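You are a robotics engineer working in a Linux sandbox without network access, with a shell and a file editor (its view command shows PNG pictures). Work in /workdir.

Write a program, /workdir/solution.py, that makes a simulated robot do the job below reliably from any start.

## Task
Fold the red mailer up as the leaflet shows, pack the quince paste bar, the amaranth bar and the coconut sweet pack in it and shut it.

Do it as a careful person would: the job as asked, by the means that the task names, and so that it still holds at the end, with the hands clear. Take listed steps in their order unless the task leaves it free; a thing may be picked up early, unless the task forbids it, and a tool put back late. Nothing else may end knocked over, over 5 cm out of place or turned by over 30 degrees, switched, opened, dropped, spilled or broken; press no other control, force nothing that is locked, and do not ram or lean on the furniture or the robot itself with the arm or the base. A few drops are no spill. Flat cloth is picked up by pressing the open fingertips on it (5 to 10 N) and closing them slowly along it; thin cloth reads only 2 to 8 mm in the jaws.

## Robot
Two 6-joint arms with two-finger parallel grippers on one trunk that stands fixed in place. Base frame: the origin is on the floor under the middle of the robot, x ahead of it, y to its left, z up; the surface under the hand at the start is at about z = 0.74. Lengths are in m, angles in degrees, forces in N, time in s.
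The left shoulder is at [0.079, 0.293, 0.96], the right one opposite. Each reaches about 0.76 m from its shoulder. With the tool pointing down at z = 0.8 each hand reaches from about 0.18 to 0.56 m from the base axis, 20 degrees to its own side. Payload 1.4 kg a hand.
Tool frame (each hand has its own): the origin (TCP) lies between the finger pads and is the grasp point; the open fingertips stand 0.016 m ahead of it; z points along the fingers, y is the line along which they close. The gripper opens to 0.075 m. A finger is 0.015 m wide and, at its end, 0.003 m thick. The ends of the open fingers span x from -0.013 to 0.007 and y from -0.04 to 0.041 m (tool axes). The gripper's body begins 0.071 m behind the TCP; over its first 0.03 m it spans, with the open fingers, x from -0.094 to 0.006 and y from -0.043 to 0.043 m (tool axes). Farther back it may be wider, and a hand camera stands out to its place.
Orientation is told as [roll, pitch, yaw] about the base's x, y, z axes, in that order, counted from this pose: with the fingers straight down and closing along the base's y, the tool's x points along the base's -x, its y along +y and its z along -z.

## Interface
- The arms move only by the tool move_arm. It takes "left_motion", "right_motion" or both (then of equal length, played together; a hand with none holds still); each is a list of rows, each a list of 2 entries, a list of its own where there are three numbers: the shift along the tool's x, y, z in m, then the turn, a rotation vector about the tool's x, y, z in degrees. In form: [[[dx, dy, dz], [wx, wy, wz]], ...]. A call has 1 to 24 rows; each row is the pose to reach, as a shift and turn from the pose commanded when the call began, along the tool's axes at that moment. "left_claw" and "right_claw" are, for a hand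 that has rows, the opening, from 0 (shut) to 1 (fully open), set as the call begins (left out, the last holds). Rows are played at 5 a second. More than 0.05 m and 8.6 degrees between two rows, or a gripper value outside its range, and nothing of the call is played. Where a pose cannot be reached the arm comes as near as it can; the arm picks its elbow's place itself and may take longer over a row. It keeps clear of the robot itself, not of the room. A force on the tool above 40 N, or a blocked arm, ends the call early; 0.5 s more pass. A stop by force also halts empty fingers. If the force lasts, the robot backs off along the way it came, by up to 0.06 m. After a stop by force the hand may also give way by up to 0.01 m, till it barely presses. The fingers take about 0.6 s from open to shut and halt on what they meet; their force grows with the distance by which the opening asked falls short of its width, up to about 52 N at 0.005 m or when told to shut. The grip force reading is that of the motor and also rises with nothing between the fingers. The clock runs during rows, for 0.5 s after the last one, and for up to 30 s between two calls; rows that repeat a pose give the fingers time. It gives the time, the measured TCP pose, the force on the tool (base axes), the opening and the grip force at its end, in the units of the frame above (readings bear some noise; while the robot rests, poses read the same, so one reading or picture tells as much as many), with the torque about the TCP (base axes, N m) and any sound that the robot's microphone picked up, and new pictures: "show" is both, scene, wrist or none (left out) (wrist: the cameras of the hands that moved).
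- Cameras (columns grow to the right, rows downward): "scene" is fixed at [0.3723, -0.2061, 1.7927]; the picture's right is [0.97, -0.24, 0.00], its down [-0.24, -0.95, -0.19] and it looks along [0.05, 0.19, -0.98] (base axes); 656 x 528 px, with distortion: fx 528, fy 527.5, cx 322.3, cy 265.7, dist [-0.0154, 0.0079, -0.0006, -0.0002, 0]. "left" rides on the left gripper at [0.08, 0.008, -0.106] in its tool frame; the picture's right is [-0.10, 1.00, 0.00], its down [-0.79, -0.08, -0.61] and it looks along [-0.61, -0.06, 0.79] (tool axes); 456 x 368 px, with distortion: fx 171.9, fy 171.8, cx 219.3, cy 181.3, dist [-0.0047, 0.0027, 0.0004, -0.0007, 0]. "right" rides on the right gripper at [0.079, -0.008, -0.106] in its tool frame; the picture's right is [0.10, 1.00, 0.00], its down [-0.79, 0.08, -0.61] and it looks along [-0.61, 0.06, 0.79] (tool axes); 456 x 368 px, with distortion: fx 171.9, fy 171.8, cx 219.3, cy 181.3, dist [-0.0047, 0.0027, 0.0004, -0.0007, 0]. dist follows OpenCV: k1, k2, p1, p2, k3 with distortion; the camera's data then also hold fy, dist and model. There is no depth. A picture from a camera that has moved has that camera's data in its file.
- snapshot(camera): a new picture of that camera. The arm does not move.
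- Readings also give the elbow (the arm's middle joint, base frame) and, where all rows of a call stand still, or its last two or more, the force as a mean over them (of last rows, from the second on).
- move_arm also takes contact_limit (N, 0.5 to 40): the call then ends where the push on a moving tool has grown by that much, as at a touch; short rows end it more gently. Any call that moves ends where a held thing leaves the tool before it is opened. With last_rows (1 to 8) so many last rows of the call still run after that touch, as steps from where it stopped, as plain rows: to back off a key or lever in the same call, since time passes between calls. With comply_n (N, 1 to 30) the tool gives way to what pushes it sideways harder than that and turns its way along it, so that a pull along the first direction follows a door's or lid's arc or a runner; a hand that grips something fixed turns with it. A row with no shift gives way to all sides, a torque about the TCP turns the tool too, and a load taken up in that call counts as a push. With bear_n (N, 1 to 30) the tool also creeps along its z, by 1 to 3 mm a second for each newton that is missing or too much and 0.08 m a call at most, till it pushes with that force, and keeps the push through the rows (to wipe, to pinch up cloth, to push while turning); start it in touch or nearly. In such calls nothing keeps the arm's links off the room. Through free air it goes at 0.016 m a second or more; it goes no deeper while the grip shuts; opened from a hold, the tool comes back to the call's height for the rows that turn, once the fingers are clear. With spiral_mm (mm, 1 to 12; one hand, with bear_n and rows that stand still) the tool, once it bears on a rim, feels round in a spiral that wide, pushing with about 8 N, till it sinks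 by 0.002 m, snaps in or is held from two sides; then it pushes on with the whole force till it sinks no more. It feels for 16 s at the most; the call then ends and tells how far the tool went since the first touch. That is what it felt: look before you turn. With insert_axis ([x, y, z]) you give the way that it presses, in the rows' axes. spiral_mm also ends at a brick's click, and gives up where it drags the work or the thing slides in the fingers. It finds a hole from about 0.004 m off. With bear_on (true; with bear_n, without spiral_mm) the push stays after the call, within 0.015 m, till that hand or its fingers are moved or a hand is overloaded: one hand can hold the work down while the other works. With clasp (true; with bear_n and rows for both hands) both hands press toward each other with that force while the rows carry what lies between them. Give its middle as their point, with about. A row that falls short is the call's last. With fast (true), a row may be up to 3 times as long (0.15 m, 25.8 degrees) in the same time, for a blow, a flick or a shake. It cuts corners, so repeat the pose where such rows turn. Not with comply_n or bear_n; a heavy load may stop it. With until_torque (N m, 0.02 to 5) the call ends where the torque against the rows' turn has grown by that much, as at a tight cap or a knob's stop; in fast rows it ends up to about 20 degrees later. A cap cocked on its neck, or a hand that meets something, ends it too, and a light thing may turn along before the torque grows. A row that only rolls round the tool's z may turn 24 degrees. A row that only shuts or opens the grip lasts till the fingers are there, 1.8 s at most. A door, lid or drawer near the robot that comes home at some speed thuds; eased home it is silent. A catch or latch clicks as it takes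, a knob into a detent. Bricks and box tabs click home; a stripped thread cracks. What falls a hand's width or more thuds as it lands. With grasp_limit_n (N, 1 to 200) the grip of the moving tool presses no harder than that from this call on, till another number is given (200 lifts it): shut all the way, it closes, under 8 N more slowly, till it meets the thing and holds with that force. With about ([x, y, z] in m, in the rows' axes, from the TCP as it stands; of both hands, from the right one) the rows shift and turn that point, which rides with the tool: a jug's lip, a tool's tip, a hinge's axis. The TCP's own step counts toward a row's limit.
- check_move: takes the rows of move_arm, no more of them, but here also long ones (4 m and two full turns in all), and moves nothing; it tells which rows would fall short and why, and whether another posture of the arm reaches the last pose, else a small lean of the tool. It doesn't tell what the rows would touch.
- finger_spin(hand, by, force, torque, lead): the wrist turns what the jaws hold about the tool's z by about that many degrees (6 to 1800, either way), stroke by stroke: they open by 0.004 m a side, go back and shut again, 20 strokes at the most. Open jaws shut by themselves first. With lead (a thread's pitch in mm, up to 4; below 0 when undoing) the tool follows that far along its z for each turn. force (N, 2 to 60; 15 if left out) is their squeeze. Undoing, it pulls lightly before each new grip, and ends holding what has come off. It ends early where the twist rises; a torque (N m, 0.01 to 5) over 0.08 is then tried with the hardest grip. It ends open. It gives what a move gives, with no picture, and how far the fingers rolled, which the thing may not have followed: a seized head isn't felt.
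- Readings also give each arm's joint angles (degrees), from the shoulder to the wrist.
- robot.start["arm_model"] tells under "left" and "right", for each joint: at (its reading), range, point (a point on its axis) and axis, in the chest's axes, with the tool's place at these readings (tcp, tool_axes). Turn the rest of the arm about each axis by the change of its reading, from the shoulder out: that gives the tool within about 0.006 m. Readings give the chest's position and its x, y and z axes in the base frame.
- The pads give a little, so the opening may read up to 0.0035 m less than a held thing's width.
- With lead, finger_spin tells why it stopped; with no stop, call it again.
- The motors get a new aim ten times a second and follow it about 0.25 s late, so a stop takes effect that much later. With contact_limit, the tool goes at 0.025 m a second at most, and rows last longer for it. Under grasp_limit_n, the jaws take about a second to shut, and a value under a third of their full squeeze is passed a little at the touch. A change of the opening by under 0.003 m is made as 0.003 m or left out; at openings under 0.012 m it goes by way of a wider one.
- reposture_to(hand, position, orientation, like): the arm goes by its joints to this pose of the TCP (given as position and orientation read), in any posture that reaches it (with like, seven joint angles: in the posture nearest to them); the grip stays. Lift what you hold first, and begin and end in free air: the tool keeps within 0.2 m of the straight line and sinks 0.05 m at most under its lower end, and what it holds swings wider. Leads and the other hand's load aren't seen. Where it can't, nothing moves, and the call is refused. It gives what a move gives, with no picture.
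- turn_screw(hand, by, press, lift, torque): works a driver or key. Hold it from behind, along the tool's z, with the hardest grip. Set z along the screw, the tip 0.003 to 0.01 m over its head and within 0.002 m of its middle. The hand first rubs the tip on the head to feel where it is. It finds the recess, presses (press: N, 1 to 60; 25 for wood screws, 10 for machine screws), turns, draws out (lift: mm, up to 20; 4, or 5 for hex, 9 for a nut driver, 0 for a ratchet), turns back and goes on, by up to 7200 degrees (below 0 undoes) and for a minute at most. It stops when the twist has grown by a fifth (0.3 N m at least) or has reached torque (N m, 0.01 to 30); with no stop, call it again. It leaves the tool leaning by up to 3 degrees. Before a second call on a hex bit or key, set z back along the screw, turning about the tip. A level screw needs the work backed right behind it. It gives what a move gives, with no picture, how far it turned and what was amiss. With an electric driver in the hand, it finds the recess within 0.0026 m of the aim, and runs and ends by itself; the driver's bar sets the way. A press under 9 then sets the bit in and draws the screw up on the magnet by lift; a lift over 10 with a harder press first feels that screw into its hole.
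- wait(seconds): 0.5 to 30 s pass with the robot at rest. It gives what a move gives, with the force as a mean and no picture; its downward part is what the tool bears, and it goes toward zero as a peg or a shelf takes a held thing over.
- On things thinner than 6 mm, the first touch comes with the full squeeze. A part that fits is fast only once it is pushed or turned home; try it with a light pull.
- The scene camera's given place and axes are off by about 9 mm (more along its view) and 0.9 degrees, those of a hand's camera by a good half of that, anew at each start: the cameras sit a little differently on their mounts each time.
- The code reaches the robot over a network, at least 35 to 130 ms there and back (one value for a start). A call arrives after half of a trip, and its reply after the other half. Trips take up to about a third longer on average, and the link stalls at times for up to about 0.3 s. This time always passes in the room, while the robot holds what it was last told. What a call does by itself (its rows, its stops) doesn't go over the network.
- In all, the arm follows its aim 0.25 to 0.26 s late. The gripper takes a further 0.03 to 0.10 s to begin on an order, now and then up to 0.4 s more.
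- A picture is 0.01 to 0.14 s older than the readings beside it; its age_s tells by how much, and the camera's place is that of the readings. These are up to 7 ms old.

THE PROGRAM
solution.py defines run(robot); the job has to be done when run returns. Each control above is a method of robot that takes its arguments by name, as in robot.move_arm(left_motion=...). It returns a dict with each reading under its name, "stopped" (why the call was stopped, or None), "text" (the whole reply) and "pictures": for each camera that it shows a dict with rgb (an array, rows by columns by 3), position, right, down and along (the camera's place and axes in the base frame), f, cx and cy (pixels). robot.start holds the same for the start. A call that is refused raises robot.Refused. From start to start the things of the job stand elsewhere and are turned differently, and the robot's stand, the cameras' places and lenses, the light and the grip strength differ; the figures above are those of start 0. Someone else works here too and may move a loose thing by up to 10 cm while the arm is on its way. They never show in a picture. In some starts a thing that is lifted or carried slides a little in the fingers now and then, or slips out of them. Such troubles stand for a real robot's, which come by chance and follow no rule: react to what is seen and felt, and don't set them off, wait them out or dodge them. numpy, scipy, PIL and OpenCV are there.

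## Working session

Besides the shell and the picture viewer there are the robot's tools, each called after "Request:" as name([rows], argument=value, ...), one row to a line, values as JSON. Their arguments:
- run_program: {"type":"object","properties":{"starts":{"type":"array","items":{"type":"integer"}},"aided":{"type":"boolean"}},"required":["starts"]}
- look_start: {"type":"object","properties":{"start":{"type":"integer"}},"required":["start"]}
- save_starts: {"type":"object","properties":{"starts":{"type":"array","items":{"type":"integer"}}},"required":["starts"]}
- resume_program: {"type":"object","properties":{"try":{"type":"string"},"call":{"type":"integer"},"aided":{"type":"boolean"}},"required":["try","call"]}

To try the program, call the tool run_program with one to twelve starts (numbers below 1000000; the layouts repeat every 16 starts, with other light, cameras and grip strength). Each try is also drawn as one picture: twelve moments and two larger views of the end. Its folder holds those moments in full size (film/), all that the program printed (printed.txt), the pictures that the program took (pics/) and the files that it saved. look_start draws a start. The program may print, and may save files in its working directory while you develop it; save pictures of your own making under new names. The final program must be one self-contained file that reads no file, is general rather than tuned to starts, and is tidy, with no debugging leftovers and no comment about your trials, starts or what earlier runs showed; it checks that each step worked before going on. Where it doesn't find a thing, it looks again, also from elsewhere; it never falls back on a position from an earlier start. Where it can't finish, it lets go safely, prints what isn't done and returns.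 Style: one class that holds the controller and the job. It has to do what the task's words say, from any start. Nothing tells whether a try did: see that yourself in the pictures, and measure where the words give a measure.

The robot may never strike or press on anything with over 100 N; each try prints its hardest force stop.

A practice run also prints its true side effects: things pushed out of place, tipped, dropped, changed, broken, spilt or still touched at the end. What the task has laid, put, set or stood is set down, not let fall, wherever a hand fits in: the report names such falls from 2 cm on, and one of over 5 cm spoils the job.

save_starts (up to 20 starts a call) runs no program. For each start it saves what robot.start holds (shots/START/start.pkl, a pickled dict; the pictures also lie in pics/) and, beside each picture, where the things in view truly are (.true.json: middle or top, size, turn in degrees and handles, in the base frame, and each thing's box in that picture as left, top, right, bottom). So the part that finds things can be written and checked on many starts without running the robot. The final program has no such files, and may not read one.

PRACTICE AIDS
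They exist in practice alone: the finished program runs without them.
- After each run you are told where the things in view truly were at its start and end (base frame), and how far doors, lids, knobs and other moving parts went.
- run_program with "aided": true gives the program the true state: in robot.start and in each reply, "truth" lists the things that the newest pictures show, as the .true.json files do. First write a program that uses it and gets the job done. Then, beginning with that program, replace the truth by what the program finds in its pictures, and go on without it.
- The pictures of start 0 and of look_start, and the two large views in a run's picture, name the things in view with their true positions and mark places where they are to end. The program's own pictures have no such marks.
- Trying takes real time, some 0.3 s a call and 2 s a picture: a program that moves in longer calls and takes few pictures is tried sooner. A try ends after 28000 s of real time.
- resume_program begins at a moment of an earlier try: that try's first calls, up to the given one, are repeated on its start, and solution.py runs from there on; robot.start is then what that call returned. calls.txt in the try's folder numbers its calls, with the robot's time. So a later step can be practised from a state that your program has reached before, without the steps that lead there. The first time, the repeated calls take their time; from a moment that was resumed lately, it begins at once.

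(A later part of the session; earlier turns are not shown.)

View /workdir/runs/109_start74/film.png

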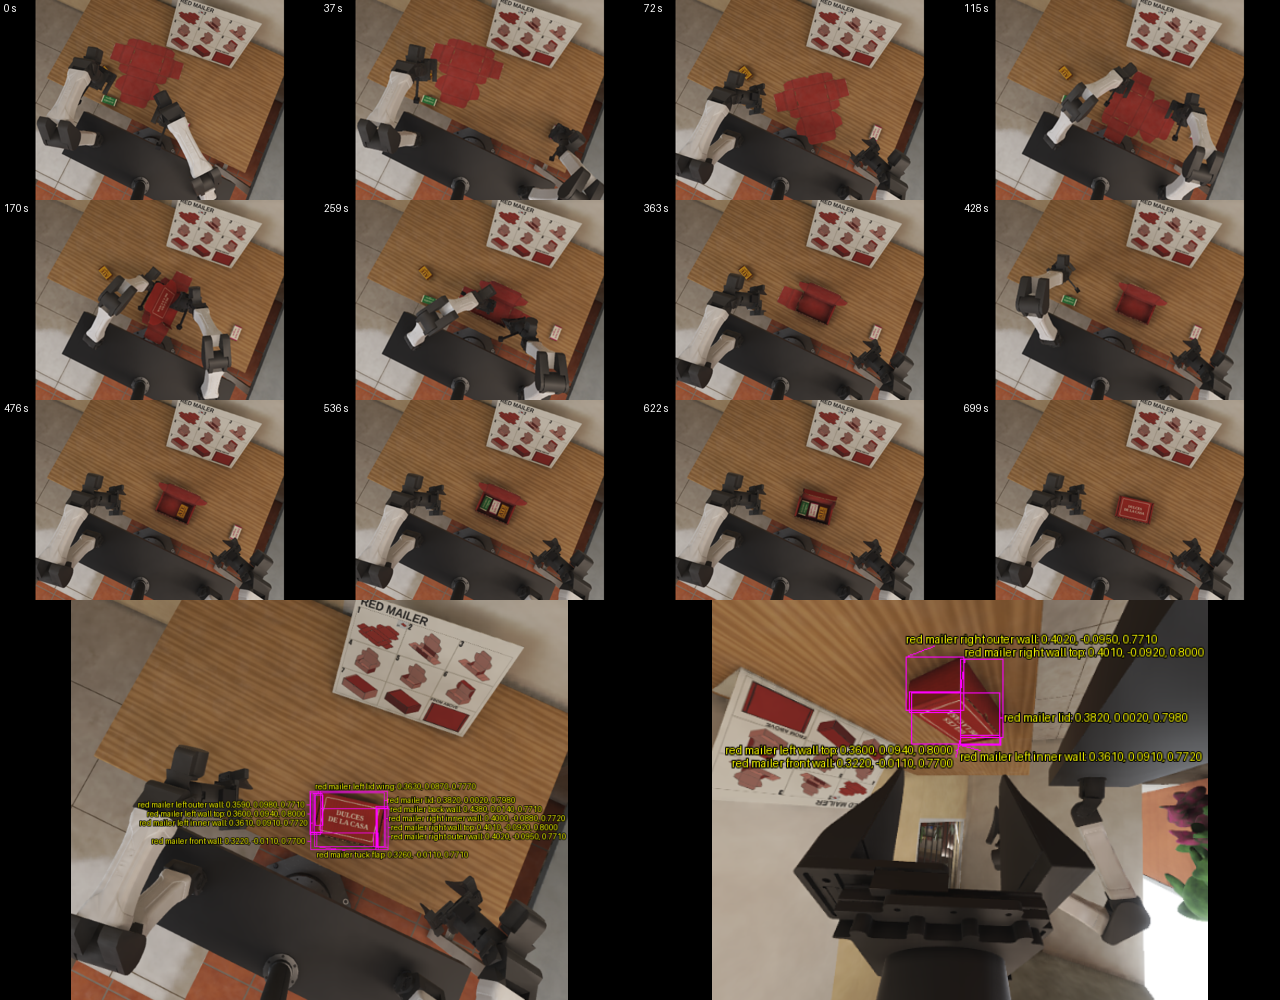

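```bash
cd /workdir; sed -n 1,330p solution.py
```

```text
"""Folds a mailer from its flat blank, packs three sweets in it and shuts it.

Lengths are in mm and angles in degrees. Heights count from the table top. A hand's pose is the place of its
fingertips' middle and the tool's axes.
"""
import contextlib
import itertools
import math
import re

import cv2
import numpy as np
from scipy.optimize import least_squares
from scipy.spatial.distance import cdist
from scipy.spatial.transform import Rotation

HANDS = ('left', 'right')
CAMERAS = ('scene', *HANDS)
SIDE = {'left': -1, 'right': 1}
TABLE = 740.
DOWN = np.diag([-1., 1., -1.])
MIRROR = np.diag([1., -1., 1.])
LOW = np.array([-148., -88, 2, -88, 2, -118])
HIGH = np.array([173., 118, 175, 88, 178, 118])
TIP = np.array([0, 0, 13.])
UP = np.array([0, 0, 1.])


def rot(axis, deg):
    c, s = math.cos(math.radians(deg)), math.sin(math.radians(deg))
    return np.array({'x': [[1, 0, 0], [0, c, -s], [0, s, c]], 'y': [[c, 0, s], [0, 1, 0], [-s, 0, c]],
                     'z': [[c, -s, 0], [s, c, 0], [0, 0, 1]]}[axis])


def spin(vector):
    return cv2.Rodrigues(np.radians(np.array(vector, float)))[0]


def unspin(R):
    return np.degrees(cv2.Rodrigues(np.array(R))[0].ravel())


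def wrap(deg):
    return (deg + 180) % 360 - 180


def heading(deg):
    return rot('z', deg)[:, 0]


def tool(yaw, tilt=0., toward=0.):
    """Tool axes: camera side facing `yaw`, then the fingers swung from straight down by `tilt` toward `toward`."""
    return rot('z', toward) @ rot('y', -tilt) @ rot('z', yaw + 180 - toward) @ DOWN


def forward(hand, q):
    """Place of the fingertips' middle (z from the table) and the tool's axes."""
    turn = rot('z', q[0])
    pitch = turn @ rot('y', q[1] + q[2] + q[3] - 180)
    R = pitch @ rot('x', 90 - q[4]) @ rot('z', -q[5]) @ DOWN
    p = ([60, -300, 960 - TABLE] + turn @ ([20, 0, 0] + rot('y', q[1]) @ [0, 0, 264] + rot('y', q[1] + q[2] - 90) @ [245, 0, 60])
         + pitch @ [0, 0, -74] + R @ [44, 0, 179.3])
    return (MIRROR @ p, MIRROR @ R @ MIRROR) if hand == 'left' else (p, R)


def inverse(hand, p, R):
    """Joint angles for a pose, and the room left to the nearest limit (degrees; below 0: out of reach)."""
    if hand == 'left':
        p, R = MIRROR @ p, MIRROR @ R @ MIRROR
    w = p - R @ [44, 0, 179.3] - [60, -300, 960 - TABLE]
    q1 = math.degrees(math.atan2(w[1], w[0]))
    M = rot('z', -q1) @ R @ DOWN
    pitch = math.atan2(M[0, 2], M[2, 2])
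    r, z = math.hypot(w[0], w[1]) - 20 + 74 * math.sin(pitch), w[2] + 74 * math.cos(pitch)
    upper, fore, span = 264, math.hypot(245, 60), math.hypot(r, z)
    bend = math.acos(min(1, max(-1, (span ** 2 - upper ** 2 - fore ** 2) / (2 * upper * fore))))
    q2 = math.degrees(math.atan2(r, z) - math.atan2(fore * math.sin(bend), upper + fore * math.cos(bend)))
    q3 = math.degrees(bend + math.atan2(60, 245))
    q = np.array([q1, q2, q3, math.degrees(pitch) + 180 - q2 - q3, 90 + math.degrees(math.asin(min(1, max(-1, M[1, 2])))),
                  -math.degrees(math.atan2(M[1, 0], M[1, 1]))])
    return q, min((q - LOW).min(), (HIGH - q).min(), (upper + fore - 6 - span) / 2)


def bearing(hand, p):
    """Direction and distance from the hand's shoulder to a point."""
    x, y = p[0] - 60, p[1] + 300 * SIDE[hand]
    return math.degrees(math.atan2(y, x)), math.hypot(x, y)


def trunk_gap(p, R):
    """How far the hand's camera, body and wrist stay from the plate that carries the shoulders."""
    bulk = p + np.array([(80, 0, -122), (-60, 0, -115), (-44, 0, -180), (-44, 0, -220)]) @ R.T
    return (np.linalg.norm(bulk - np.clip(bulk, (-300, -400, 120), (150, 400, 190)), axis=1) - (22, 50, 35, 35)).min()


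def finger(p, R, side, opening):
    """Pose of the hand whose finger on `side` has its tip's inner edge at p."""
    return np.array(p, float) - R[:, 1] * np.sign(R[:, 1] @ side) * opening / 2, R


CARD = 3.
WOOD = np.array([150., 105, 63])
SWEETS = ('quince paste bar', 'amaranth bar', 'coconut sweet pack')
CELL_X, CELL_Y = np.meshgrid(np.arange(0, 900, 4.), np.arange(-700, 700, 4.), indexing='ij')
SWEET_CORNERS = np.array([(x, y, z) for x in (-42.5, 42.5) for y in (-22, 22) for z in (0, 19)])


def both_sides(half):
    return half + [(-u, v) for u, v in half[::-1] if u]


def make_panels():
    """The blank, in mm: u to the right, v toward the lid. name: (parent, point on the crease, its axis, outline)."""
    panels = {
        'base': (None, None, None, both_sides([(98.2, -59), (98.2, 59)])),
        'front': ('base', (0, -59), (-1, 0), both_sides([(0, -107.5), (5, -108.7), (9, -112), (10.3, -117), (94.8, -117), (94.8, -59)])),
        'back': ('base', (0, 59), (1, 0), both_sides([(94.8, 59), (94.8, 116.9)])),
        'lid': ('back', (0, 116.9), (1, 0), both_sides([(87, 116.9), (87, 231.6)])),
        'tuck': ('lid', (0, 231.6), (1, 0), both_sides([(83, 231.6), (83, 264), (77, 276.5), (63.5, 283)]))}
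    ear = [(94.8, 62.5), (146, 62.5), (150, 67), (150, 99.5), (125, 113.5), (94.8, 115.3)]
    for hand, s in SIDE.items():
        for name, parent, outline in (
                ('front ear', 'front', [(u, -v) for u, v in ear[:1] + ear[:0:-1]]),
                ('back ear', 'back', ear),
                ('outer', 'base', [(98.2, -60.5), (156.3, -60.5), (156.3, 60.5), (98.2, 60.5)]),
                ('top', hand + ' outer', [(156.3, -57), (163, -57), (163, 57), (156.3, 57)]),
                ('inner', hand + ' top', [(163, -56.7), (219.5, -53.5), (219.5, 53.5), (163, 56.7)]),
                ('wing', 'lid', [(87, 120), (97, 121), (110, 129.8), (122.3, 144.2), (132, 158.7), (136.3, 172), (136.3, 208), (87, 225)])):
            panels[f'{hand} {name}'] = (parent, (s * outline[0][0], 0), (0, -s), [(s * u, v) for u, v in outline][::s])
    return panels


PANELS = make_panels()
NAMES = list(PANELS)


def panel_frames(angles, box):
    """Where each panel's flat coordinates (u, v, 0 in the middle of the card) lie in the table frame."""
    frames = {'base': (box[0], box[1] + box[0] @ UP * CARD / 2)}
    for name, (parent, point, axis, _) in list(PANELS.items())[1:]:
        R, c, (Rp, tp) = spin(angles.get(name, 0.) * np.array([*axis, 0.])), np.array([*point, 0.]), frames[parent]
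        frames[name] = (Rp @ R, tp + Rp @ (c - R @ c))
    return frames


def survey_blank():
    """A map of the panels (two cells a mm), points along their edges, and which creases carry which panel."""
    chart, rims = np.full((840, 920), -1, np.int8), []
    for k, (_, _, _, outline) in enumerate(PANELS.values()):
        O = np.array(outline, float)
        chart[cv2.fillPoly(np.zeros(chart.shape, np.uint8), [np.int32((O + (230, 125)) * 2)], 1) > 0] = k
        for a, b in zip(O, np.roll(O, -1, 0)):
            length = np.linalg.norm(b - a)
            n, along = max(1, int(length / 6)), (b - a) / length
            rims += [(k, *(a + along * (1.5 + (i + .5) / n * (length - 3))), 0, *along, 0) for i in range(n) if length > 7]
    rims = np.array(rims)
    beyond = np.int32((rims[:, 1:3] + rims[:, [5, 4]] * (1, -1) + (230, 125)) * 2)
    carries = np.eye(len(NAMES), dtype=bool)
    for k, name in enumerate(NAMES[1:], 1):
        carries[:, k] |= carries[:, NAMES.index(PANELS[name][0])]
    return chart, rims[:, 0].astype(int), rims[:, 1:4], rims[:, 4:], chart[beyond[:, 1], beyond[:, 0]] < 0, carries


CHART, RIM_PANEL, RIM_POINT, RIM_ALONG, RIM_CUT, CARRIES = survey_blank()


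def project(view, points):
    X = (points - view['t']) @ view['R']
    z = np.maximum(X[..., 2], 5.)
    x, y = X[..., 0] / z, X[..., 1] / z
    k1, k2, p1, p2, _ = view['dist']
    r2 = np.minimum(x * x + y * y, 4)
    gain = 1 + k1 * r2 + k2 * r2 * r2
    return np.stack([view['f'] * (x * gain + 2 * p1 * x * y + p2 * (r2 + 2 * x * x)) + view['cx'],
                     view['fy'] * (y * gain + p1 * (r2 + 2 * y * y) + 2 * p2 * x * y) + view['cy']], -1)


def sample(image, pixels):
    pixels = np.clip(pixels, -99, 9999).astype(np.float32)
    return cv2.remap(image, pixels[..., 0], pixels[..., 1], cv2.INTER_LINEAR)


def colour_gain(view, before):
    """The factors that give the table top its standard colour in a picture. Where it shows little of it, those from before."""
    cells = top_view(view, view['image'])[(CELL_X > 350) & (CELL_X < 640) & (np.abs(CELL_Y) < 520)]
    r, g, b = cells.T
    wood = cells[(g > .58 * r) & (g < .86 * r) & (g - b > .16 * r) & (b > .2 * r) & (r > 40) & (r < 245)]
    return np.float32(WOOD / np.median(wood, 0) if len(wood) > 2000 else before)


def is_card(rgb):
    r, g, b = np.moveaxis(rgb, -1, 0)
    return (g < .48 * r) & (g - b < .2 * (r - b)) & (b < g + .04 * r) & (r > 20)


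def is_wood(rgb):
    r, g, b = np.moveaxis(rgb, -1, 0)
    return (g > .59 * r) & (g < .82 * r) & (g - b > .19 * r) & (b > .28 * r) & (b < .55 * r) & (r > 25)


def is_robot(rgb):
    return (rgb.max(-1) < 90) & (rgb.min(-1) > .62 * rgb.max(-1)) | (rgb.max(-1) < 20)


def sweet_votes(name, view, boxed):
    """Where a picture has the colour that tells this sweet, and how far each pixel speaks for or against the sweet.
    In the box there is no wood, so there a paler yellow counts too."""
    r, g, b = np.moveaxis(view['image'], -1, 0)
    yellow = (b < (.72 * g if boxed else .24 * r)) & (g > .52 * r) & (g < r) & (r > 45)
    green = (g > 1.2 * r) & (g > 1.2 * b) & (g > 18)
    pink = (b > .96 * g) & (b > .38 * r) & (g < .68 * r) & (r > 60)
    white = (b > .6 * r) & (g > .7 * r) & (g < 1.05 * r) & (r > 75)
    against = -np.float32((np.abs(view['vote']) == 1) | yellow | green | pink)
    if name == 'quince paste bar':
        return yellow, np.where(yellow | (b < .27 * r) & (b < .55 * g) & (r > 25), 1, against)
    if name == 'amaranth bar':
        return green, np.where((g > r) & (g > 1.1 * b), 1, np.where(white, .15 if boxed else .4, against))
    return pink, np.where(pink | white | (b > .8 * g) & (b > .42 * r) & (r > 75) & (g < r) & (view['vote'] < 1), 1, against)


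def unit(vectors):
    return vectors / (np.linalg.norm(vectors, axis=-1, keepdims=True) + 1e-9)


def make_view(picture, gain):
    """A picture in standard colours, with its camera's data and a vote for or against card in each pixel."""
    U, _, V = np.linalg.svd(np.array([picture['right'], picture['down'], picture['along']]).T)
    R, t = U @ V, np.array(picture['position']) * 1000 - TABLE * UP
    view = {'f': picture['f'], 'fy': picture['fy'], 'cx': picture['cx'] - .5, 'cy': picture['cy'] - .5, 'dist': picture['dist'],
            'told': (R, t), 'R': R, 't': t, 'image': cv2.GaussianBlur(picture['rgb'].astype(np.float32), (0, 0), .6)}
    gain = colour_gain(view, gain)
    image = view['image'] * gain
    vote = np.where(is_card(image), 1, np.where(is_wood(image), -1, np.where(is_robot(image), 0, -.4))).astype(np.float32)
    return dict(view, gain=gain, image=image, vote=vote, small=cv2.resize(vote, None, fx=.5, fy=.5, interpolation=cv2.INTER_AREA))


def first_hit(frames, eye, points):
    """The first panel on the sight line through each point (-1: none), and how far along it lies (1: at the point)."""
    which, depth = np.full(len(points), -1), np.full(len(points), np.inf)
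    for k, (R, t) in enumerate(frames.values()):
        o, d = (eye - t) @ R, (points - eye) @ R
        s = -o[2] / (d[:, 2] + 1e-9)
        cell = np.clip((o[:2] + d[:, :2] * s[:, None] + (230, 125)) * 2, 0, (919, 839)).astype(int)
        hit = (CHART[cell[:, 1], cell[:, 0]] == k) & (s > 0) & (s < depth)
        which[hit], depth[hit] = k, s[hit]
    return which, depth


def match_edges(view, frames, reach):
    """Seeks the mailer's edges within `reach` pixels of where the model has them.
    Gives the points, their panels, the directions searched and the offsets found (nan: no such edge there)."""
    Rs, ts = (np.array(x)[RIM_PANEL] for x in zip(*frames.values()))
    P, along = np.einsum('nij,nj->ni', Rs, RIM_POINT) + ts, np.einsum('nij,nj->ni', Rs, RIM_ALONG)
    ray = P - view['t']
    far = np.linalg.norm(ray, axis=1)
    out = unit(np.cross(ray, along))
    out *= np.sign((out * np.cross(along, Rs[:, :, 2])).sum(1))[:, None]
    rim = P + Rs[:, :, 2] * np.sign((out * Rs[:, :, 2]).sum(1))[:, None] * CARD / 2
    aside = out * (1 + 2.5 * far / view['f'])[:, None]
    inner, inner_depth = first_hit(frames, view['t'], P - aside)
    outer, outer_depth = first_hit(frames, view['t'], rim + aside)
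    seen = ((inner == RIM_PANEL) | (inner >= 0) & ((1 - inner_depth) * far < 6)) & (ray @ view['R'][:, 2] > .45 * far) & (far > 60)
    skyline = outer < 0
    seen &= skyline | (RIM_CUT & (inner == RIM_PANEL) & ((outer_depth - 1) * far > 12))
    P, along, out, skyline, panel = np.where((skyline & ~RIM_CUT)[:, None], rim, P)[seen], along[seen], out[seen], skyline[seen], RIM_PANEL[seen]
    if not len(P):
        return P, panel, P[:, :2], P[:, 0], skyline
    at = project(view, P)
    normal = unit(project(view, P + along) - at)[:, ::-1] * (1, -1)
    normal *= np.sign((normal * (project(view, P + out) - at)).sum(1))[:, None]
    steps = np.arange(-reach - 3, reach + 3.1, .5)
    rgb = sample(view['image'], at[:, None] + normal[:, None] * steps[:, None])
    card, i = is_card(rgb), np.arange(6, len(steps) - 6)
    ground = ~card & ~is_robot(rgb)
    tint = rgb[..., 1] - .53 * rgb[..., 0]
    crossing = (tint[:, i] < 0) & (tint[:, i + 1] >= 0) & card[:, i - 5] & ground[:, i + 4] & ground[:, i + 6]
    change = np.abs(np.diff(np.log(rgb[..., :2] + 8), axis=1)).sum(2)
    change = cv2.GaussianBlur(change, (9, 1), 2)
    ridge = (change[:, i] > .035) & (change[:, i] >= change[:, i - 1]) & (change[:, i] > change[:, i + 1]) & card[:, i - 6] & card[:, i + 6]
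    window = tint[:, i[:, None] + np.arange(-5, 7)]
    share = np.clip((window[..., -1:] - window) / (window[..., -1:] - window[..., :1] + 1e-6), 0, 1)
    offsets = steps[i] + np.where(skyline[:, None], share.sum(2) / 2 - 2.75, .25)
    cost = np.where(np.where(skyline[:, None], crossing, ridge), np.abs(offsets), np.inf)
    best = cost.argmin(1)
    offset = np.where(np.isfinite(cost.min(1)), offsets[np.arange(len(P)), best], np.nan)
    clear = (card | is_wood(rgb))[:, len(steps) // 2 + np.array([-6, 6])].all(1) | np.isfinite(offset)
    return P[clear], panel[clear], normal[clear], offset[clear], skyline[clear]


def own_share(view, P):
    """For each edge point 1, or a half if a different edge falls on the same spot of the picture."""
    at = project(view, P)
    spacing = 3.5 * view['f'] / np.linalg.norm(P - view['t'], axis=1)
    return 1 - .5 * ((cdist(at, at) < np.maximum(spacing, 2)[:, None]) & (cdist(P, P) > 25)).any(1)


def pixel_rates(view, P, normal):
    """How the points' pictures move along the normals, per mm of their own movement."""
    at = project(view, P)
    return np.stack([((project(view, P + d * .1) - at) * normal).sum(1) * 10 for d in np.eye(3)], 1)


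def twist_rates(rates, P, centre):
    return np.hstack([rates, np.radians(np.cross(P - centre, rates))])


def fit_model(views, angles, box, box_slack, angle_slack, view_slack, reaches=(12, 9, 6, 4, 3, 2.5, 2.5)):
    """Fits the box's pose, the creases named in angle_slack and the cameras' poses to the pictures.
    A slack is how far (mm, degrees) a figure is likely to be off. The views are moved in place."""
    angles, creases = dict(angles), list(angle_slack)
    slack = np.maximum(np.concatenate([box_slack, [angle_slack[c] for c in creases], *view_slack]), 1e-3)
    total, first_view = np.zeros(len(slack)), 6 + len(creases)
    for reach in reaches:
        frames = panel_frames(angles, box)
        H, g, matches = np.diag(slack ** -2.), -total / slack ** 2, []
        for n, view in enumerate(views):
            P, panel, normal, offset, skyline = match_edges(view, frames, reach)
            matches.append((view, P, np.abs(offset) < 1.5))
            good = np.isfinite(offset)
            P, panel, offset, rates = P[good], panel[good], offset[good], pixel_rates(view, P[good], normal[good])
            J = np.zeros((len(P), len(slack)))
            J[:, :6] = twist_rates(rates, P, box[1])
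            J[:, first_view + 6 * n:first_view + 6 * n + 6] = -twist_rates(rates, P, view['t'])
            for k, name in enumerate(creases, 6):
                (R, t), (_, point, axis, _) = frames[name], PANELS[name]
                levers = np.cross(R @ [*axis, 0], P - R @ [*point, 0] - t)
                J[:, k] = CARRIES[NAMES.index(name), panel] * (np.linalg.norm(levers, axis=1) > 10) * np.radians((levers * rates).sum(1))
            weight = np.where(skyline[good], 1., .3 * (reach < 5)) / (1 + (offset / max(.7, reach / 4)) ** 2)
            H += J.T @ (J * weight[:, None])
            g += J.T @ (weight * offset)
```

```bash
cd /workdir; sed -n 330,535p solution.py; cat dev/build.py; python -m pyflakes solution.py 2>&1 | head; awk 'length>150' solution.py | wc -l; grep -n "print(\|open(\|truth\|#" solution.py | cut -c1-170
```

```text
            g += J.T @ (weight * offset)
        step = np.linalg.solve(H, g)
        total += step
        box = (spin(step[3:6]) @ box[0], box[1] + step[:3])
        for name, change in zip(creases, step[6:]):
            angles[name] = angles.get(name, 0.) + change
        for view, change in zip(views, step[first_view:].reshape(-1, 6)):
            view['R'], view['t'] = spin(change[3:]) @ view['R'], view['t'] + change[:3]
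    return {'angles': angles, 'box': box, 'found': np.concatenate([found for _, _, found in matches]), 'spread': np.linalg.inv(H),
            'support': sum((found - .5) @ own_share(view, P) for view, P, found in matches)}


def covered(view, vote, shapes):
    """The sum of a picture of votes within the outlines of flat or convex shapes."""
    mask, scale = np.zeros(vote.shape, np.uint8), vote.shape[1] / view['image'].shape[1]
    points = np.vstack(shapes)
    ends = np.cumsum([len(shape) for shape in shapes])[:-1]
    pixels = np.int32(np.clip((project(view, points) + .5) * scale - .5, -3e3, 3e3) * 16)
    for outline, depth in zip(np.split(pixels, ends), np.split((points - view['t']) @ view['R'][:, 2], ends)):
        if depth.min() > 10:
            cv2.fillPoly(mask, [cv2.convexHull(outline)], 1, shift=4)
    return cv2.mean(vote, mask)[0] * cv2.countNonZero(mask)


def outlines(angles, box):
    return [np.array(PANELS[name][3]) @ R.T[:2] + t for name, (R, t) in panel_frames(angles, box).items()]


def climb(score, x, steps, gain):
    """Changes one figure at a time, in ever smaller steps, for as long as that raises the score by `gain`."""
    x, best = np.array(x, float), score(x)
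    for size in (1, .5, .25):
        for _ in range(12):
            before = best
            for step in np.diag(steps) * size:
                value, moved = max(((score(x + d), x + d) for d in (step, -step)), key=lambda pair: pair[0])
                if value > best + gain:
                    best, x = value, moved
            if best == before:
                break
    return x


def placed(x, y, yaw):
    return rot('z', yaw), np.array([x, y, 0.])


def figures(box):
    return box[1][0], box[1][1], math.degrees(math.atan2(box[0][1, 0], box[0][0, 0]))


def silhouette(views, angles, box):
    """How well the model covers the card in the pictures, and nothing else."""
    shapes = outlines(angles, box)
    return sum(covered(view, view['small'], shapes) for view in views)


def rough_fit(views, angles, box, creases):
    """Moves the box and turns the creases till the model covers the card in the pictures."""
    def state(x):
        return dict(angles, **dict(zip(creases, x[3:]))), placed(*x[:3])
    return state(climb(lambda x: silhouette(views, *state(x)), [*figures(box), *(angles[c] for c in creases)],
                       [16, 16, 8] + [20] * len(creases), 6))


def aim_view(view, shapes):
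    """Turns a camera, whose direction may be some degrees off, till the model covers the card in its picture."""
    turn = climb(lambda w: covered(dict(view, R=view['R'] @ spin(w)), view['small'], shapes), np.zeros(3), [4, 4, 4], 1)
    view['R'] = view['R'] @ spin(turn)


def top_view(view, image, height=0.):
    """A picture laid on a level plane, in the cells of the table's chart."""
    points = np.stack([CELL_X, CELL_Y, np.full(CELL_X.shape, height)], -1)
    ray = unit(points - view['t'])
    return sample(np.float32(image), np.where(((ray @ view['R'][:, 2] > .4) & (ray[..., 2] < -.3))[..., None], project(view, points), -99))


def best_place(votes, shapes, yaws, allowed=1.):
    """Lays flat shapes on a top view every way. Gives the pose that has most votes within them and fewest round them."""
    size, best = int(np.abs(np.vstack(shapes)).max() / 4) + 12, (-np.inf,)
    for yaw in yaws:
        stamp = np.zeros((2 * size + 1,) * 2, np.uint8)
        for shape in shapes:
            cv2.fillPoly(stamp, [np.int32((shape[:, :2] @ rot('z', yaw)[:2, :2].T / 4 + size)[:, ::-1] * 16)], 1, shift=4)
        stamp = np.float32(2. * stamp - cv2.dilate(stamp, np.ones((9, 9))))
        _, score, _, (j, i) = cv2.minMaxLoc(cv2.matchTemplate(np.pad(np.float32(votes), size), stamp, cv2.TM_CCORR) * allowed)
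        if score > best[0]:
            best = score, (CELL_X[i, j], CELL_Y[i, j], yaw), score / np.abs(stamp).sum()
    return best[1:] if len(best) > 1 else ((0, 0, 0), 0.)


def find_blank(views):
    """The flat blank's pose, and how much of it is seen."""
    votes = np.clip(sum(top_view(view, view['vote']) for view in views), -1, 1)
    return best_place(votes, outlines({}, placed(0, 0, 0)), range(0, 360, 4))


def chart_ground(views):
    """For each cell of the top view, how many pictures show wood there, how many card and how many something else."""
    return [sum(top_view(view, np.abs(view['vote'] - vote) < .1) for view in views) for vote in (-1, 1, -.4)]


def chart_bare(views):
    wood, card, other = chart_ground(views)
    return wood > card + other / 2


def find_edge(views):
    """How far ahead the table begins."""
    wood, card, other = chart_ground(views)
    table = np.where(card > wood + other, -.1, np.sign(wood - card - other))
    return 4. * np.argmin(np.cumsum(table.sum(1))[:100])


def through_opening(view, angles, box):
    """A view with all blacked out but the inside of the box."""
    mask = np.zeros(view['vote'].shape, np.uint8)
    rim = np.array([(u, v, 60) for u, v in both_sides([(90, -57), (90, 57)])]) @ box[0].T + box[1]
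    lid = [shape for name, shape in zip(NAMES, outlines(angles, box)) if CARRIES[NAMES.index('lid'), NAMES.index(name)]]
    for shape in [rim] + lid:
        cv2.fillPoly(mask, [np.int32(np.clip(project(view, shape), -3e3, 3e3) * 16)], int(shape is rim), shift=4)
    return dict(view, image=view['image'] * mask[..., None], vote=view['vote'] * mask)


def find_sweet(views, name, area, boxed=False):
    """A sweet's place and the direction of its length, or None. `area` marks the cells where it may lie."""
    floor = CARD * boxed
    marks, votes = zip(*(map(np.float32, sweet_votes(name, view, boxed)) for view in views))
    marks = cv2.blur(sum(top_view(view, mark, floor + 16) for view, mark in zip(views, marks)), (23, 23))
    laid = sum(top_view(view, vote, floor + 16) for view, vote in zip(views, votes))
    x, share = best_place(laid, [SWEET_CORNERS[[0, 2, 6, 4]]], range(0, 180, 10), np.float32(area & (marks > .008)))
    if share < .3:
        return None
    # A white side in the shade looks like the table, so such votes count mainly on the top.
    doubts = [np.minimum(vote, 0) * .7 * (name == 'coconut sweet pack' and not boxed) for vote in votes]

    def body(x):
        return SWEET_CORNERS @ rot('z', x[2]).T + (*x[:2], floor)

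    def score(x):
        return sum(covered(view, vote - doubt, [body(x)]) + covered(view, doubt, [body(x)[1::2]])
                   for view, vote, doubt in zip(views, votes, doubts))
    x = climb(score, x, [5, 5, 7], 0)
    shown = max(covered(view, np.float32(vote == 1), [body(x)[1::2]]) / (covered(view, np.ones_like(vote), [body(x)[1::2]]) + 30)
                for view, vote in zip(views, votes))
    return x if shown > .4 else None


HOME = inverse('right', np.array([300., -300, 200]), tool(180))[0]
RIG_SLACK = np.array(([.4] * 3 + [3.5] * 3 + [2.5] * 3 + [6] * 3 + [.5] * 3) * 2 + [9, 9, 12, .9, .9, .9])


def arm_errors(rig, hand):
    """An arm's joint offsets, the shift of its foot, and the shift and turn of its camera on the hand."""
    x = rig[15 * HANDS.index(hand):][:15]
    return x[:6], x[6:9] + forward(hand, HOME)[0] - forward(hand, HOME + x[:6])[0], x[9:12], spin(x[12:])


def true_pose(rig, hand, q):
    offset, stand, _, _ = arm_errors(rig, hand)
    p, R = forward(hand, q + offset)
    return p + stand, R


def camera_pose(rig, view):
    R, t = view['told']
    if view['camera'] == 'scene':
        return spin(rig[33:]) @ R, t + rig[30:33]
    (p0, R0), (p, R1) = forward(view['camera'], view['joints']), true_pose(rig, view['camera'], view['joints'])
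    _, _, shift, turn = arm_errors(rig, view['camera'])
    return R1 @ turn @ R0.T @ R, p + R1 @ (R0.T @ (t - p0) + shift)


def glance(eye, target, twist=0.):
    """The hand's pose that has its camera at `eye`, with the target in the clear part of the picture."""
    x, y, z = ray = unit(np.array(target) - eye)
    toward = math.degrees(math.atan2(y, x))
    R = spin(twist * ray) @ tool(toward + 180, math.degrees(math.acos(-z)) - 16, toward)
    return eye - R @ [80, 0, -122], R


CENTROID = np.array([0, 55., 0])
MIDDLE = np.array([400., 0, 0])
TOUR = (((270, -360, 190), 70), ((240, -130, 300), 70), ((250, -220, 190), -40), ((500, -200, 200), -10))


PRESS_SPOTS = np.array([(u, v, 0.) for u, v in [(0, -80), (0, 0), (0, 90), (0, 170), (0, 250)] + [
    (s * u, v) for s in (1, -1) for u, v in [(185, 0), (110, 0), (70, -80), (70, 90), (85, 185)]]])
INLAND = cv2.erode(np.uint8(CHART >= 0), np.ones((41, 41)), borderValue=0)
SLOTS = dict(zip(SWEETS, (52, -52, 0)))
SIDE_FOLDED = {'outer': 90, 'top': 80, 'inner': 100, 'front ear': 90, 'back ear': 90}
OTHER = dict(zip(HANDS, HANDS[::-1]))


def upright(hand, p):
    """A pose with the fingers down, or as near to that as the reach allows."""
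    toward, far = bearing(hand, p)
    return p, tool(180, min(40., max(0., far - 400) / 4), toward)


class MailerPacker:
    """Steers both arms, keeps track of the mailer and the sweets, and does the job."""

    def __init__(self, robot):
        self.robot, self.troubles = robot, (RuntimeError, robot.Refused)
"""makes the one-file, one-class program from the dev modules"""
import re,sys,ast
def src(n): return open(f'/workdir/dev/{n}.py').read()
def clean(s):
    out=[]
    for l in s.split('\n'):
        if re.match(r'\s*(self\.(show|compare)\(|self\.fit=best)',l) or re.match(r'from (core|sight|control|eyes) import',l): continue
        l=re.sub(r';(self\.(show|compare|dbg|fits)|print\().*$','',l)
        out.append(l)
    return '\n'.join(out)
head,body=[],[]
for n in ('core','sight','control','eyes','job'):
    s=clean(src(n));m=re.search(r'^class \w+(\(\w+\))?:\n',s,re.M)
    head.append(s[:m.start()] if m else s)
    if m: body.append(s[m.end():].rstrip('\n'))
text='\n\n\n'.join(h.strip('\n') for h in head if h.strip())
imports=re.findall(r'^(?:import|from) .*$',text,re.M);text=re.sub(r'^(?:import|from) .*\n','',text,flags=re.M)
std=[i for i in imports if i.split()[1] in('contextlib','itertools','math','re')]
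text=('"""Folds a mailer from its flat blank, packs three sweets in it and shuts it.\n\nLengths are in mm and angles in degrees. Heights count from the table top. A hand\'s pose is the place of its\nfingertips\' middle and the tool\'s axes.\n"""\n'
 +'\n'.join(std)+'\n\n'+'\n'.join(sorted((i for i in imports if i not in std),key=lambda i:(i[0]=='f',i)))+'\n\n'+text.strip('\n')
 +'\n\n\nclass MailerPacker:\n    """Steers both arms, keeps track of the mailer and the sweets, and does the job."""\n\n'+'\n\n'.join(body)+'\n\n\ndef run(robot):\n    MailerPacker(robot).work()\n')
text=re.sub(r'\n{4,}','\n\n\n',text)
ast.parse(text)
for k,l in enumerate(text.split('\n'),1):
    if ';' in re.sub(r'""".*|\'.*\'|".*"','',l) and not l.strip().endswith('"""') or len(l)>150: print('check',k,l[:170])
open(sys.argv[1] if len(sys.argv)>1 else '/workdir/solution.py','w').write(text);print(text.count('\n'),'lines')
python3.13: No module named pyflakes
0
464:    # A white side in the shade looks like the table, so such votes count mainly on the top.
1350:                print(f'While trying to {what}: {trouble}.')
1430:                print(f'Stopped: {trouble}. Not done: {"; ".join(stages)}.')
1436:        print('The mailer is folded, packed and shut.')
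```

```bash
cd /workdir; cmp solution.py dev/solution_109.py && echo same
```

```text
same
```

Request:
run_program(starts=[103,104,105,106,107,108,109,110,111,112,113,114])

```text
start 103: the program ran to its end; ended at 684 s after 462 calls; force stops 1, the hardest at 40 N; side effects: none; picture: runs/110_start103/film.png
truly, at the start (base frame, m): red mailer middle [0.407, 0.125, 0.741], turned 125.0 degrees; quince paste bar middle [0.263, 0.486, 0.75], turned 134.0 degrees; red mailer inside top [0.404, 0.123, 0.743], turned 125.0 degrees; amaranth bar middle [0.407, 0.454, 0.749], turned -173.0 degrees; coconut sweet pack middle [0.4, -0.289, 0.749], turned -179.0 degrees; red mailer lid middle [0.264, 0.025, 0.741], turned to -0.0 degrees (shut 90.0, open 0.0); red mailer left lid wing middle [0.325, -0.065, 0.741], turned to 0.0 degrees (shut 90.0, open 0.0); red mailer tuck flap middle [0.196, -0.022, 0.741], turned to -0.0 degrees (shut 90.0, open 0.0); red mailer back wall middle [0.335, 0.074, 0.741], turned to -0.0 degrees (shut 90.0, open 0.0); red mailer right inner wall middle [0.297, 0.282, 0.741], turned to 0.0 degrees (shut 90.0, open 0.0); red mailer left back ear middle [0.405, -0.024, 0.741], turned to 0.0 degrees (shut 90.0, open 0.0); red mailer right front ear middle [0.409, 0.274, 0.741], turned to -0.0 degrees (shut 90.0, open 0.0); red mailer right wall top middle [0.316, 0.256, 0.741], turned to 0.0 degrees (shut 90.0, open 0.0); red mailer right lid wing middle [0.201, 0.113, 0.741], turned to 0.0 degrees (shut 90.0, open 0.0); red mailer right outer wall middle [0.334, 0.229, 0.741], turned to -0.0 degrees (shut 90.0, open 0.0); red mailer right back ear middle [0.267, 0.174, 0.741], turned to 0.0 degrees (shut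 90.0, open 0.0)
truly, at the end (base frame, m): red mailer left wall top middle [0.352, 0.094, 0.8], turned to 83.3 degrees (shut 90.0, open 0.0); red mailer left outer wall middle [0.352, 0.097, 0.771], turned to 89.6 degrees (shut 90.0, open 0.0); red mailer right wall top middle [0.398, -0.091, 0.8], turned to 80.3 degrees (shut 90.0, open 0.0); red mailer left lid wing middle [0.355, 0.086, 0.776], turned to 90.2 degrees (shut 90.0, open 0.0); red mailer left inner wall middle [0.353, 0.09, 0.772], turned to 96.0 degrees (shut 90.0, open 0.0); red mailer right outer wall middle [0.399, -0.094, 0.771], turned to 89.6 degrees (shut 90.0, open 0.0); red mailer right inner wall middle [0.397, -0.088, 0.772], turned to 98.9 degrees (shut 90.0, open 0.0); red mailer lid middle [0.376, 0.001, 0.797], turned to 91.5 degrees (shut 90.0, open 0.0); red mailer front wall middle [0.318, -0.013, 0.77], turned to 89.3 degrees (shut 90.0, open 0.0); red mailer tuck flap middle [0.321, -0.012, 0.769], turned to 88.0 degrees (shut 90.0, open 0.0); red mailer back wall middle [0.432, 0.015, 0.771], turned to 90.8 degrees (shut 90.0, open 0.0)
truly, parts that move: red mailer lid turns from 90 (shut) to 0 (open) degrees: -0 at the start, -30.3 to 91.5 on the way, 91.5 at the end; red mailer left lid wing turns from 90 (shut) to 0 (open) degrees: 0 at the start, 0 to 172 on the way, 90.2 at the end; red mailer tuck flap turns from 90 (shut) to 0 (open) degrees: -0 at the start, -0 to 116.1 on the way, 88 at the end; red mailer back wall turns from 90 (shut) to 0 (open) degrees: -0 at the start, -0.1 to 160.7 on the way, 90.8 at the end; red mailer right inner wall turns from 90 (shut) to 0 (open) degrees: 0 at the start, 0 to 111.4 on the way, 98.9 at the end; red mailer left back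 ear turns from 90 (shut) to 0 (open) degrees: 0 at the start, -77.5 to 141.5 on the way, 89.5 at the end; red mailer right front ear turns from 90 (shut) to 0 (open) degrees: -0 at the start, -10.6 to 141.1 on the way, 89.5 at the end; red mailer right wall top turns from 90 (shut) to 0 (open) degrees: 0 at the start, 0 to 98.5 on the way, 80.3 at the end
While trying to start the flaps: the left hand was stopped on its way.
The mailer is folded, packed and shut.

start 104: the program ran to its end; ended at 729 s after 493 calls; force stops 0; side effects: none; picture: runs/110_start104/film.png
truly, at the start (base frame, m): red mailer middle [0.425, -0.064, 0.741], turned 65.0 degrees; quince paste bar middle [0.378, 0.181, 0.75], turned -160.0 degrees; red mailer inside top [0.421, -0.063, 0.743], turned 65.0 degrees; amaranth bar middle [0.422, 0.346, 0.749], turned 33.0 degrees; coconut sweet pack middle [0.334, -0.391, 0.749], turned -149.0 degrees; red mailer right lid wing middle [0.312, 0.109, 0.741], turned to 0.0 degrees (shut 90.0, open 0.0); red mailer right back ear middle [0.398, 0.082, 0.741], turned to 0.0 degrees (shut 90.0, open 0.0); red mailer left back ear middle [0.295, -0.137, 0.741], turned to 0.0 degrees (shut 90.0, open 0.0); red mailer right wall top middle [0.493, 0.08, 0.741], turned to 0.0 degrees (shut 90.0, open 0.0); red mailer right inner wall middle [0.506, 0.109, 0.741], turned to 0.0 degrees (shut 90.0, open 0.0); red mailer left outer wall middle [0.37, -0.18, 0.741], turned to -0.0 degrees (shut 90.0, open 0.0); red mailer left wall top middle [0.356, -0.209, 0.741], turned to 0.0 degrees (shut 90.0, open 0.0); red mailer right outer wall middle [0.479, 0.051, 0.741], turned to -0.0 degrees (shut 90.0, open 0.0); red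 mailer left inner wall middle [0.343, -0.238, 0.741], turned to 0.0 degrees (shut 90.0, open 0.0); red mailer lid middle [0.267, 0.01, 0.741], turned to -0.0 degrees (shut 90.0, open 0.0); red mailer left lid wing middle [0.22, -0.087, 0.741], turned to 0.0 degrees (shut 90.0, open 0.0)
truly, at the end (base frame, m): red mailer left wall top middle [0.355, 0.091, 0.8], turned to 80.8 degrees (shut 90.0, open 0.0); red mailer right wall top middle [0.394, -0.096, 0.8], turned to 80.4 degrees (shut 90.0, open 0.0); red mailer left outer wall middle [0.355, 0.094, 0.771], turned to 89.6 degrees (shut 90.0, open 0.0); red mailer left lid wing middle [0.357, 0.083, 0.776], turned to 89.5 degrees (shut 90.0, open 0.0); red mailer left inner wall middle [0.356, 0.087, 0.772], turned to 98.4 degrees (shut 90.0, open 0.0); red mailer right outer wall middle [0.395, -0.099, 0.771], turned to 89.6 degrees (shut 90.0, open 0.0); red mailer right lid wing middle [0.393, -0.088, 0.776], turned to 90.0 degrees (shut 90.0, open 0.0); red mailer right inner wall middle [0.394, -0.092, 0.772], turned to 98.8 degrees (shut 90.0, open 0.0); red mailer front wall middle [0.317, -0.015, 0.77], turned to 89.4 degrees (shut 90.0, open 0.0); red mailer tuck flap middle [0.32, -0.014, 0.769], turned to 88.1 degrees (shut 90.0, open 0.0); red mailer lid middle [0.376, -0.002, 0.797], turned to 91.5 degrees (shut 90.0, open 0.0); red mailer back wall middle [0.432, 0.009, 0.771], turned to 90.8 degrees (shut 90.0, open 0.0)
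truly, parts that move: red mailer right lid wing turns from 90 (shut) to 0 (open) degrees: 0 at the start, 0 to 172 on the way, 90 at the end; red mailer right back ear turns from 90 (shut) to 0 (open) degrees: 0 at the start, -78.9 to 143.6 on the way, 89.5 at the end; red mailer left back ear turns from 90 (shut) to 0 (open) degrees: 0 at the start, -78.9 to 143.5 on the way, 89.5 at the end; red mailer right wall top turns from 90 (shut) to 0 (open) degrees: 0 at the start, 0 to 97.1 on the way, 80.4 at the end; red mailer right inner wall turns from 90 (shut) to 0 (open) degrees: 0 at the start, 0 to 111.2 on the way, 98.8 at the end; red mailer left outer wall turns from 90 (shut) to 0 (open) degrees: -0 at the start, -0 to 90.5 on the way, 89.6 at the end; red mailer left wall top turns from 90 (shut) to 0 (open) degrees: 0 at the start, 0 to 99.6 on the way, 80.8 at the end; red mailer right outer wall turns from 90 (shut) to 0 (open) degrees: -0 at the start, -0 to 90.4 on the way, 89.6 at the end
The mailer is folded, packed and shut.

start 105: the program ran to its end; ended at 669 s after 447 calls; force stops 0; side effects: none; picture: runs/110_start105/film.png
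truly, at the start (base frame, m): red mailer middle [0.428, 0.205, 0.741], turned -58.0 degrees; quince paste bar middle [0.291, 0.439, 0.75], turned -42.0 degrees; red mailer inside top [0.431, 0.207, 0.743], turned -58.0 degrees; amaranth bar middle [0.466, 0.524, 0.749], turned 162.0 degrees; coconut sweet pack middle [0.379, -0.205, 0.749], turned 129.0 degrees; red mailer right front ear middle [0.418, 0.056, 0.741], turned to -0.0 degrees (shut 90.0, open 0.0); red mailer front wall middle [0.353, 0.158, 0.741], turned to 0.0 degrees (shut 90.0, open 0.0); red mailer left inner wall middle [0.326, 0.367, 0.741], turned to 0.0 degrees (shut 90.0, open 0.0); red mailer left wall top middle [0.343, 0.34, 0.741], turned to 0.0 degrees (shut 90.0, open 0.0); red mailer left front ear middle [0.29, 0.262, 0.741], turned to -0.0 degrees (shut 90.0, open 0.0); red mailer left outer wall middle [0.36, 0.313, 0.741], turned to -0.0 degrees (shut 90.0, open 0.0); red mailer right outer wall middle [0.495, 0.096, 0.741], turned to -0.0 degrees (shut 90.0, open 0.0); red mailer left back ear middle [0.437, 0.353, 0.741], turned to 0.0 degrees (shut 90.0, open 0.0); red mailer right wall top middle [0.512, 0.069, 0.741], turned to 0.0 degrees (shut 90.0, open 0.0); red mailer right inner wall middle [0.529, 0.042, 0.741], turned to 0.0 degrees (shut 90.0, open 0.0); red mailer left lid wing middle [0.519, 0.39, 0.741], turned to 0.0 degrees (shut 90.0, open 0.0)
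truly, at the end (base frame, m): red mailer left wall top middle [0.359, 0.089, 0.8], turned to 80.8 degrees (shut 90.0, open 0.0); red mailer right wall top middle [0.394, -0.098, 0.8], turned to 80.4 degrees (shut 90.0, open 0.0); red mailer left outer wall middle [0.358, 0.092, 0.771], turned to 89.6 degrees (shut 90.0, open 0.0); red mailer left inner wall middle [0.36, 0.085, 0.772], turned to 98.4 degrees (shut 90.0, open 0.0); red mailer left lid wing middle [0.361, 0.081, 0.776], turned to 90.9 degrees (shut 90.0, open 0.0); red mailer right outer wall middle [0.394, -0.101, 0.771], turned to 89.6 degrees (shut 90.0, open 0.0); red mailer right lid wing middle [0.392, -0.09, 0.776], turned to 89.7 degrees (shut 90.0, open 0.0); red mailer right inner wall middle [0.393, -0.094, 0.772], turned to 98.8 degrees (shut 90.0, open 0.0); red mailer front wall middle [0.318, -0.015, 0.77], turned to 89.3 degrees (shut 90.0, open 0.0); red mailer tuck flap middle [0.321, -0.015, 0.769], turned to 88.3 degrees (shut 90.0, open 0.0); red mailer lid middle [0.377, -0.004, 0.797], turned to 91.3 degrees (shut 90.0, open 0.0); red mailer back wall middle [0.434, 0.006, 0.771], turned to 91.0 degrees (shut 90.0, open 0.0)
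truly, parts that move: red mailer right front ear turns from 90 (shut) to 0 (open) degrees: -0 at the start, -9.4 to 144.4 on the way, 89.5 at the end; red mailer front wall turns from 90 (shut) to 0 (open) degrees: 0 at the start, 0 to 139.3 on the way, 89.3 at the end; red mailer left inner wall turns from 90 (shut) to 0 (open) degrees: 0 at the start, -0.1 to 107.9 on the way, 98.4 at the end; red mailer left wall top turns from 90 (shut) to 0 (open) degrees: 0 at the start, -0.1 to 99.6 on the way, 80.8 at the end; red mailer left front ear turns from 90 (shut) to 0 (open) degrees: -0 at the start, -9.4 to 144.3 on the way, 89.5 at the end; red mailer left outer wall turns from 90 (shut) to 0 (open) degrees: -0 at the start, -0 to 90.4 on the way, 89.6 at the end; red mailer right outer wall turns from 90 (shut) to 0 (open) degrees: -0 at the start, -0 to 90.4 on the way, 89.6 at the end; red mailer left back ear turns from 90 (shut) to 0 (open) degrees: 0 at the start, -78.8 to 146.9 on the way, 89.5 at the end
The mailer is folded, packed and shut.

start 106: the program ran to its end; ended at 725 s after 487 calls; force stops 1, the hardest at 40 N; side effects: none; picture: runs/110_start106/film.png
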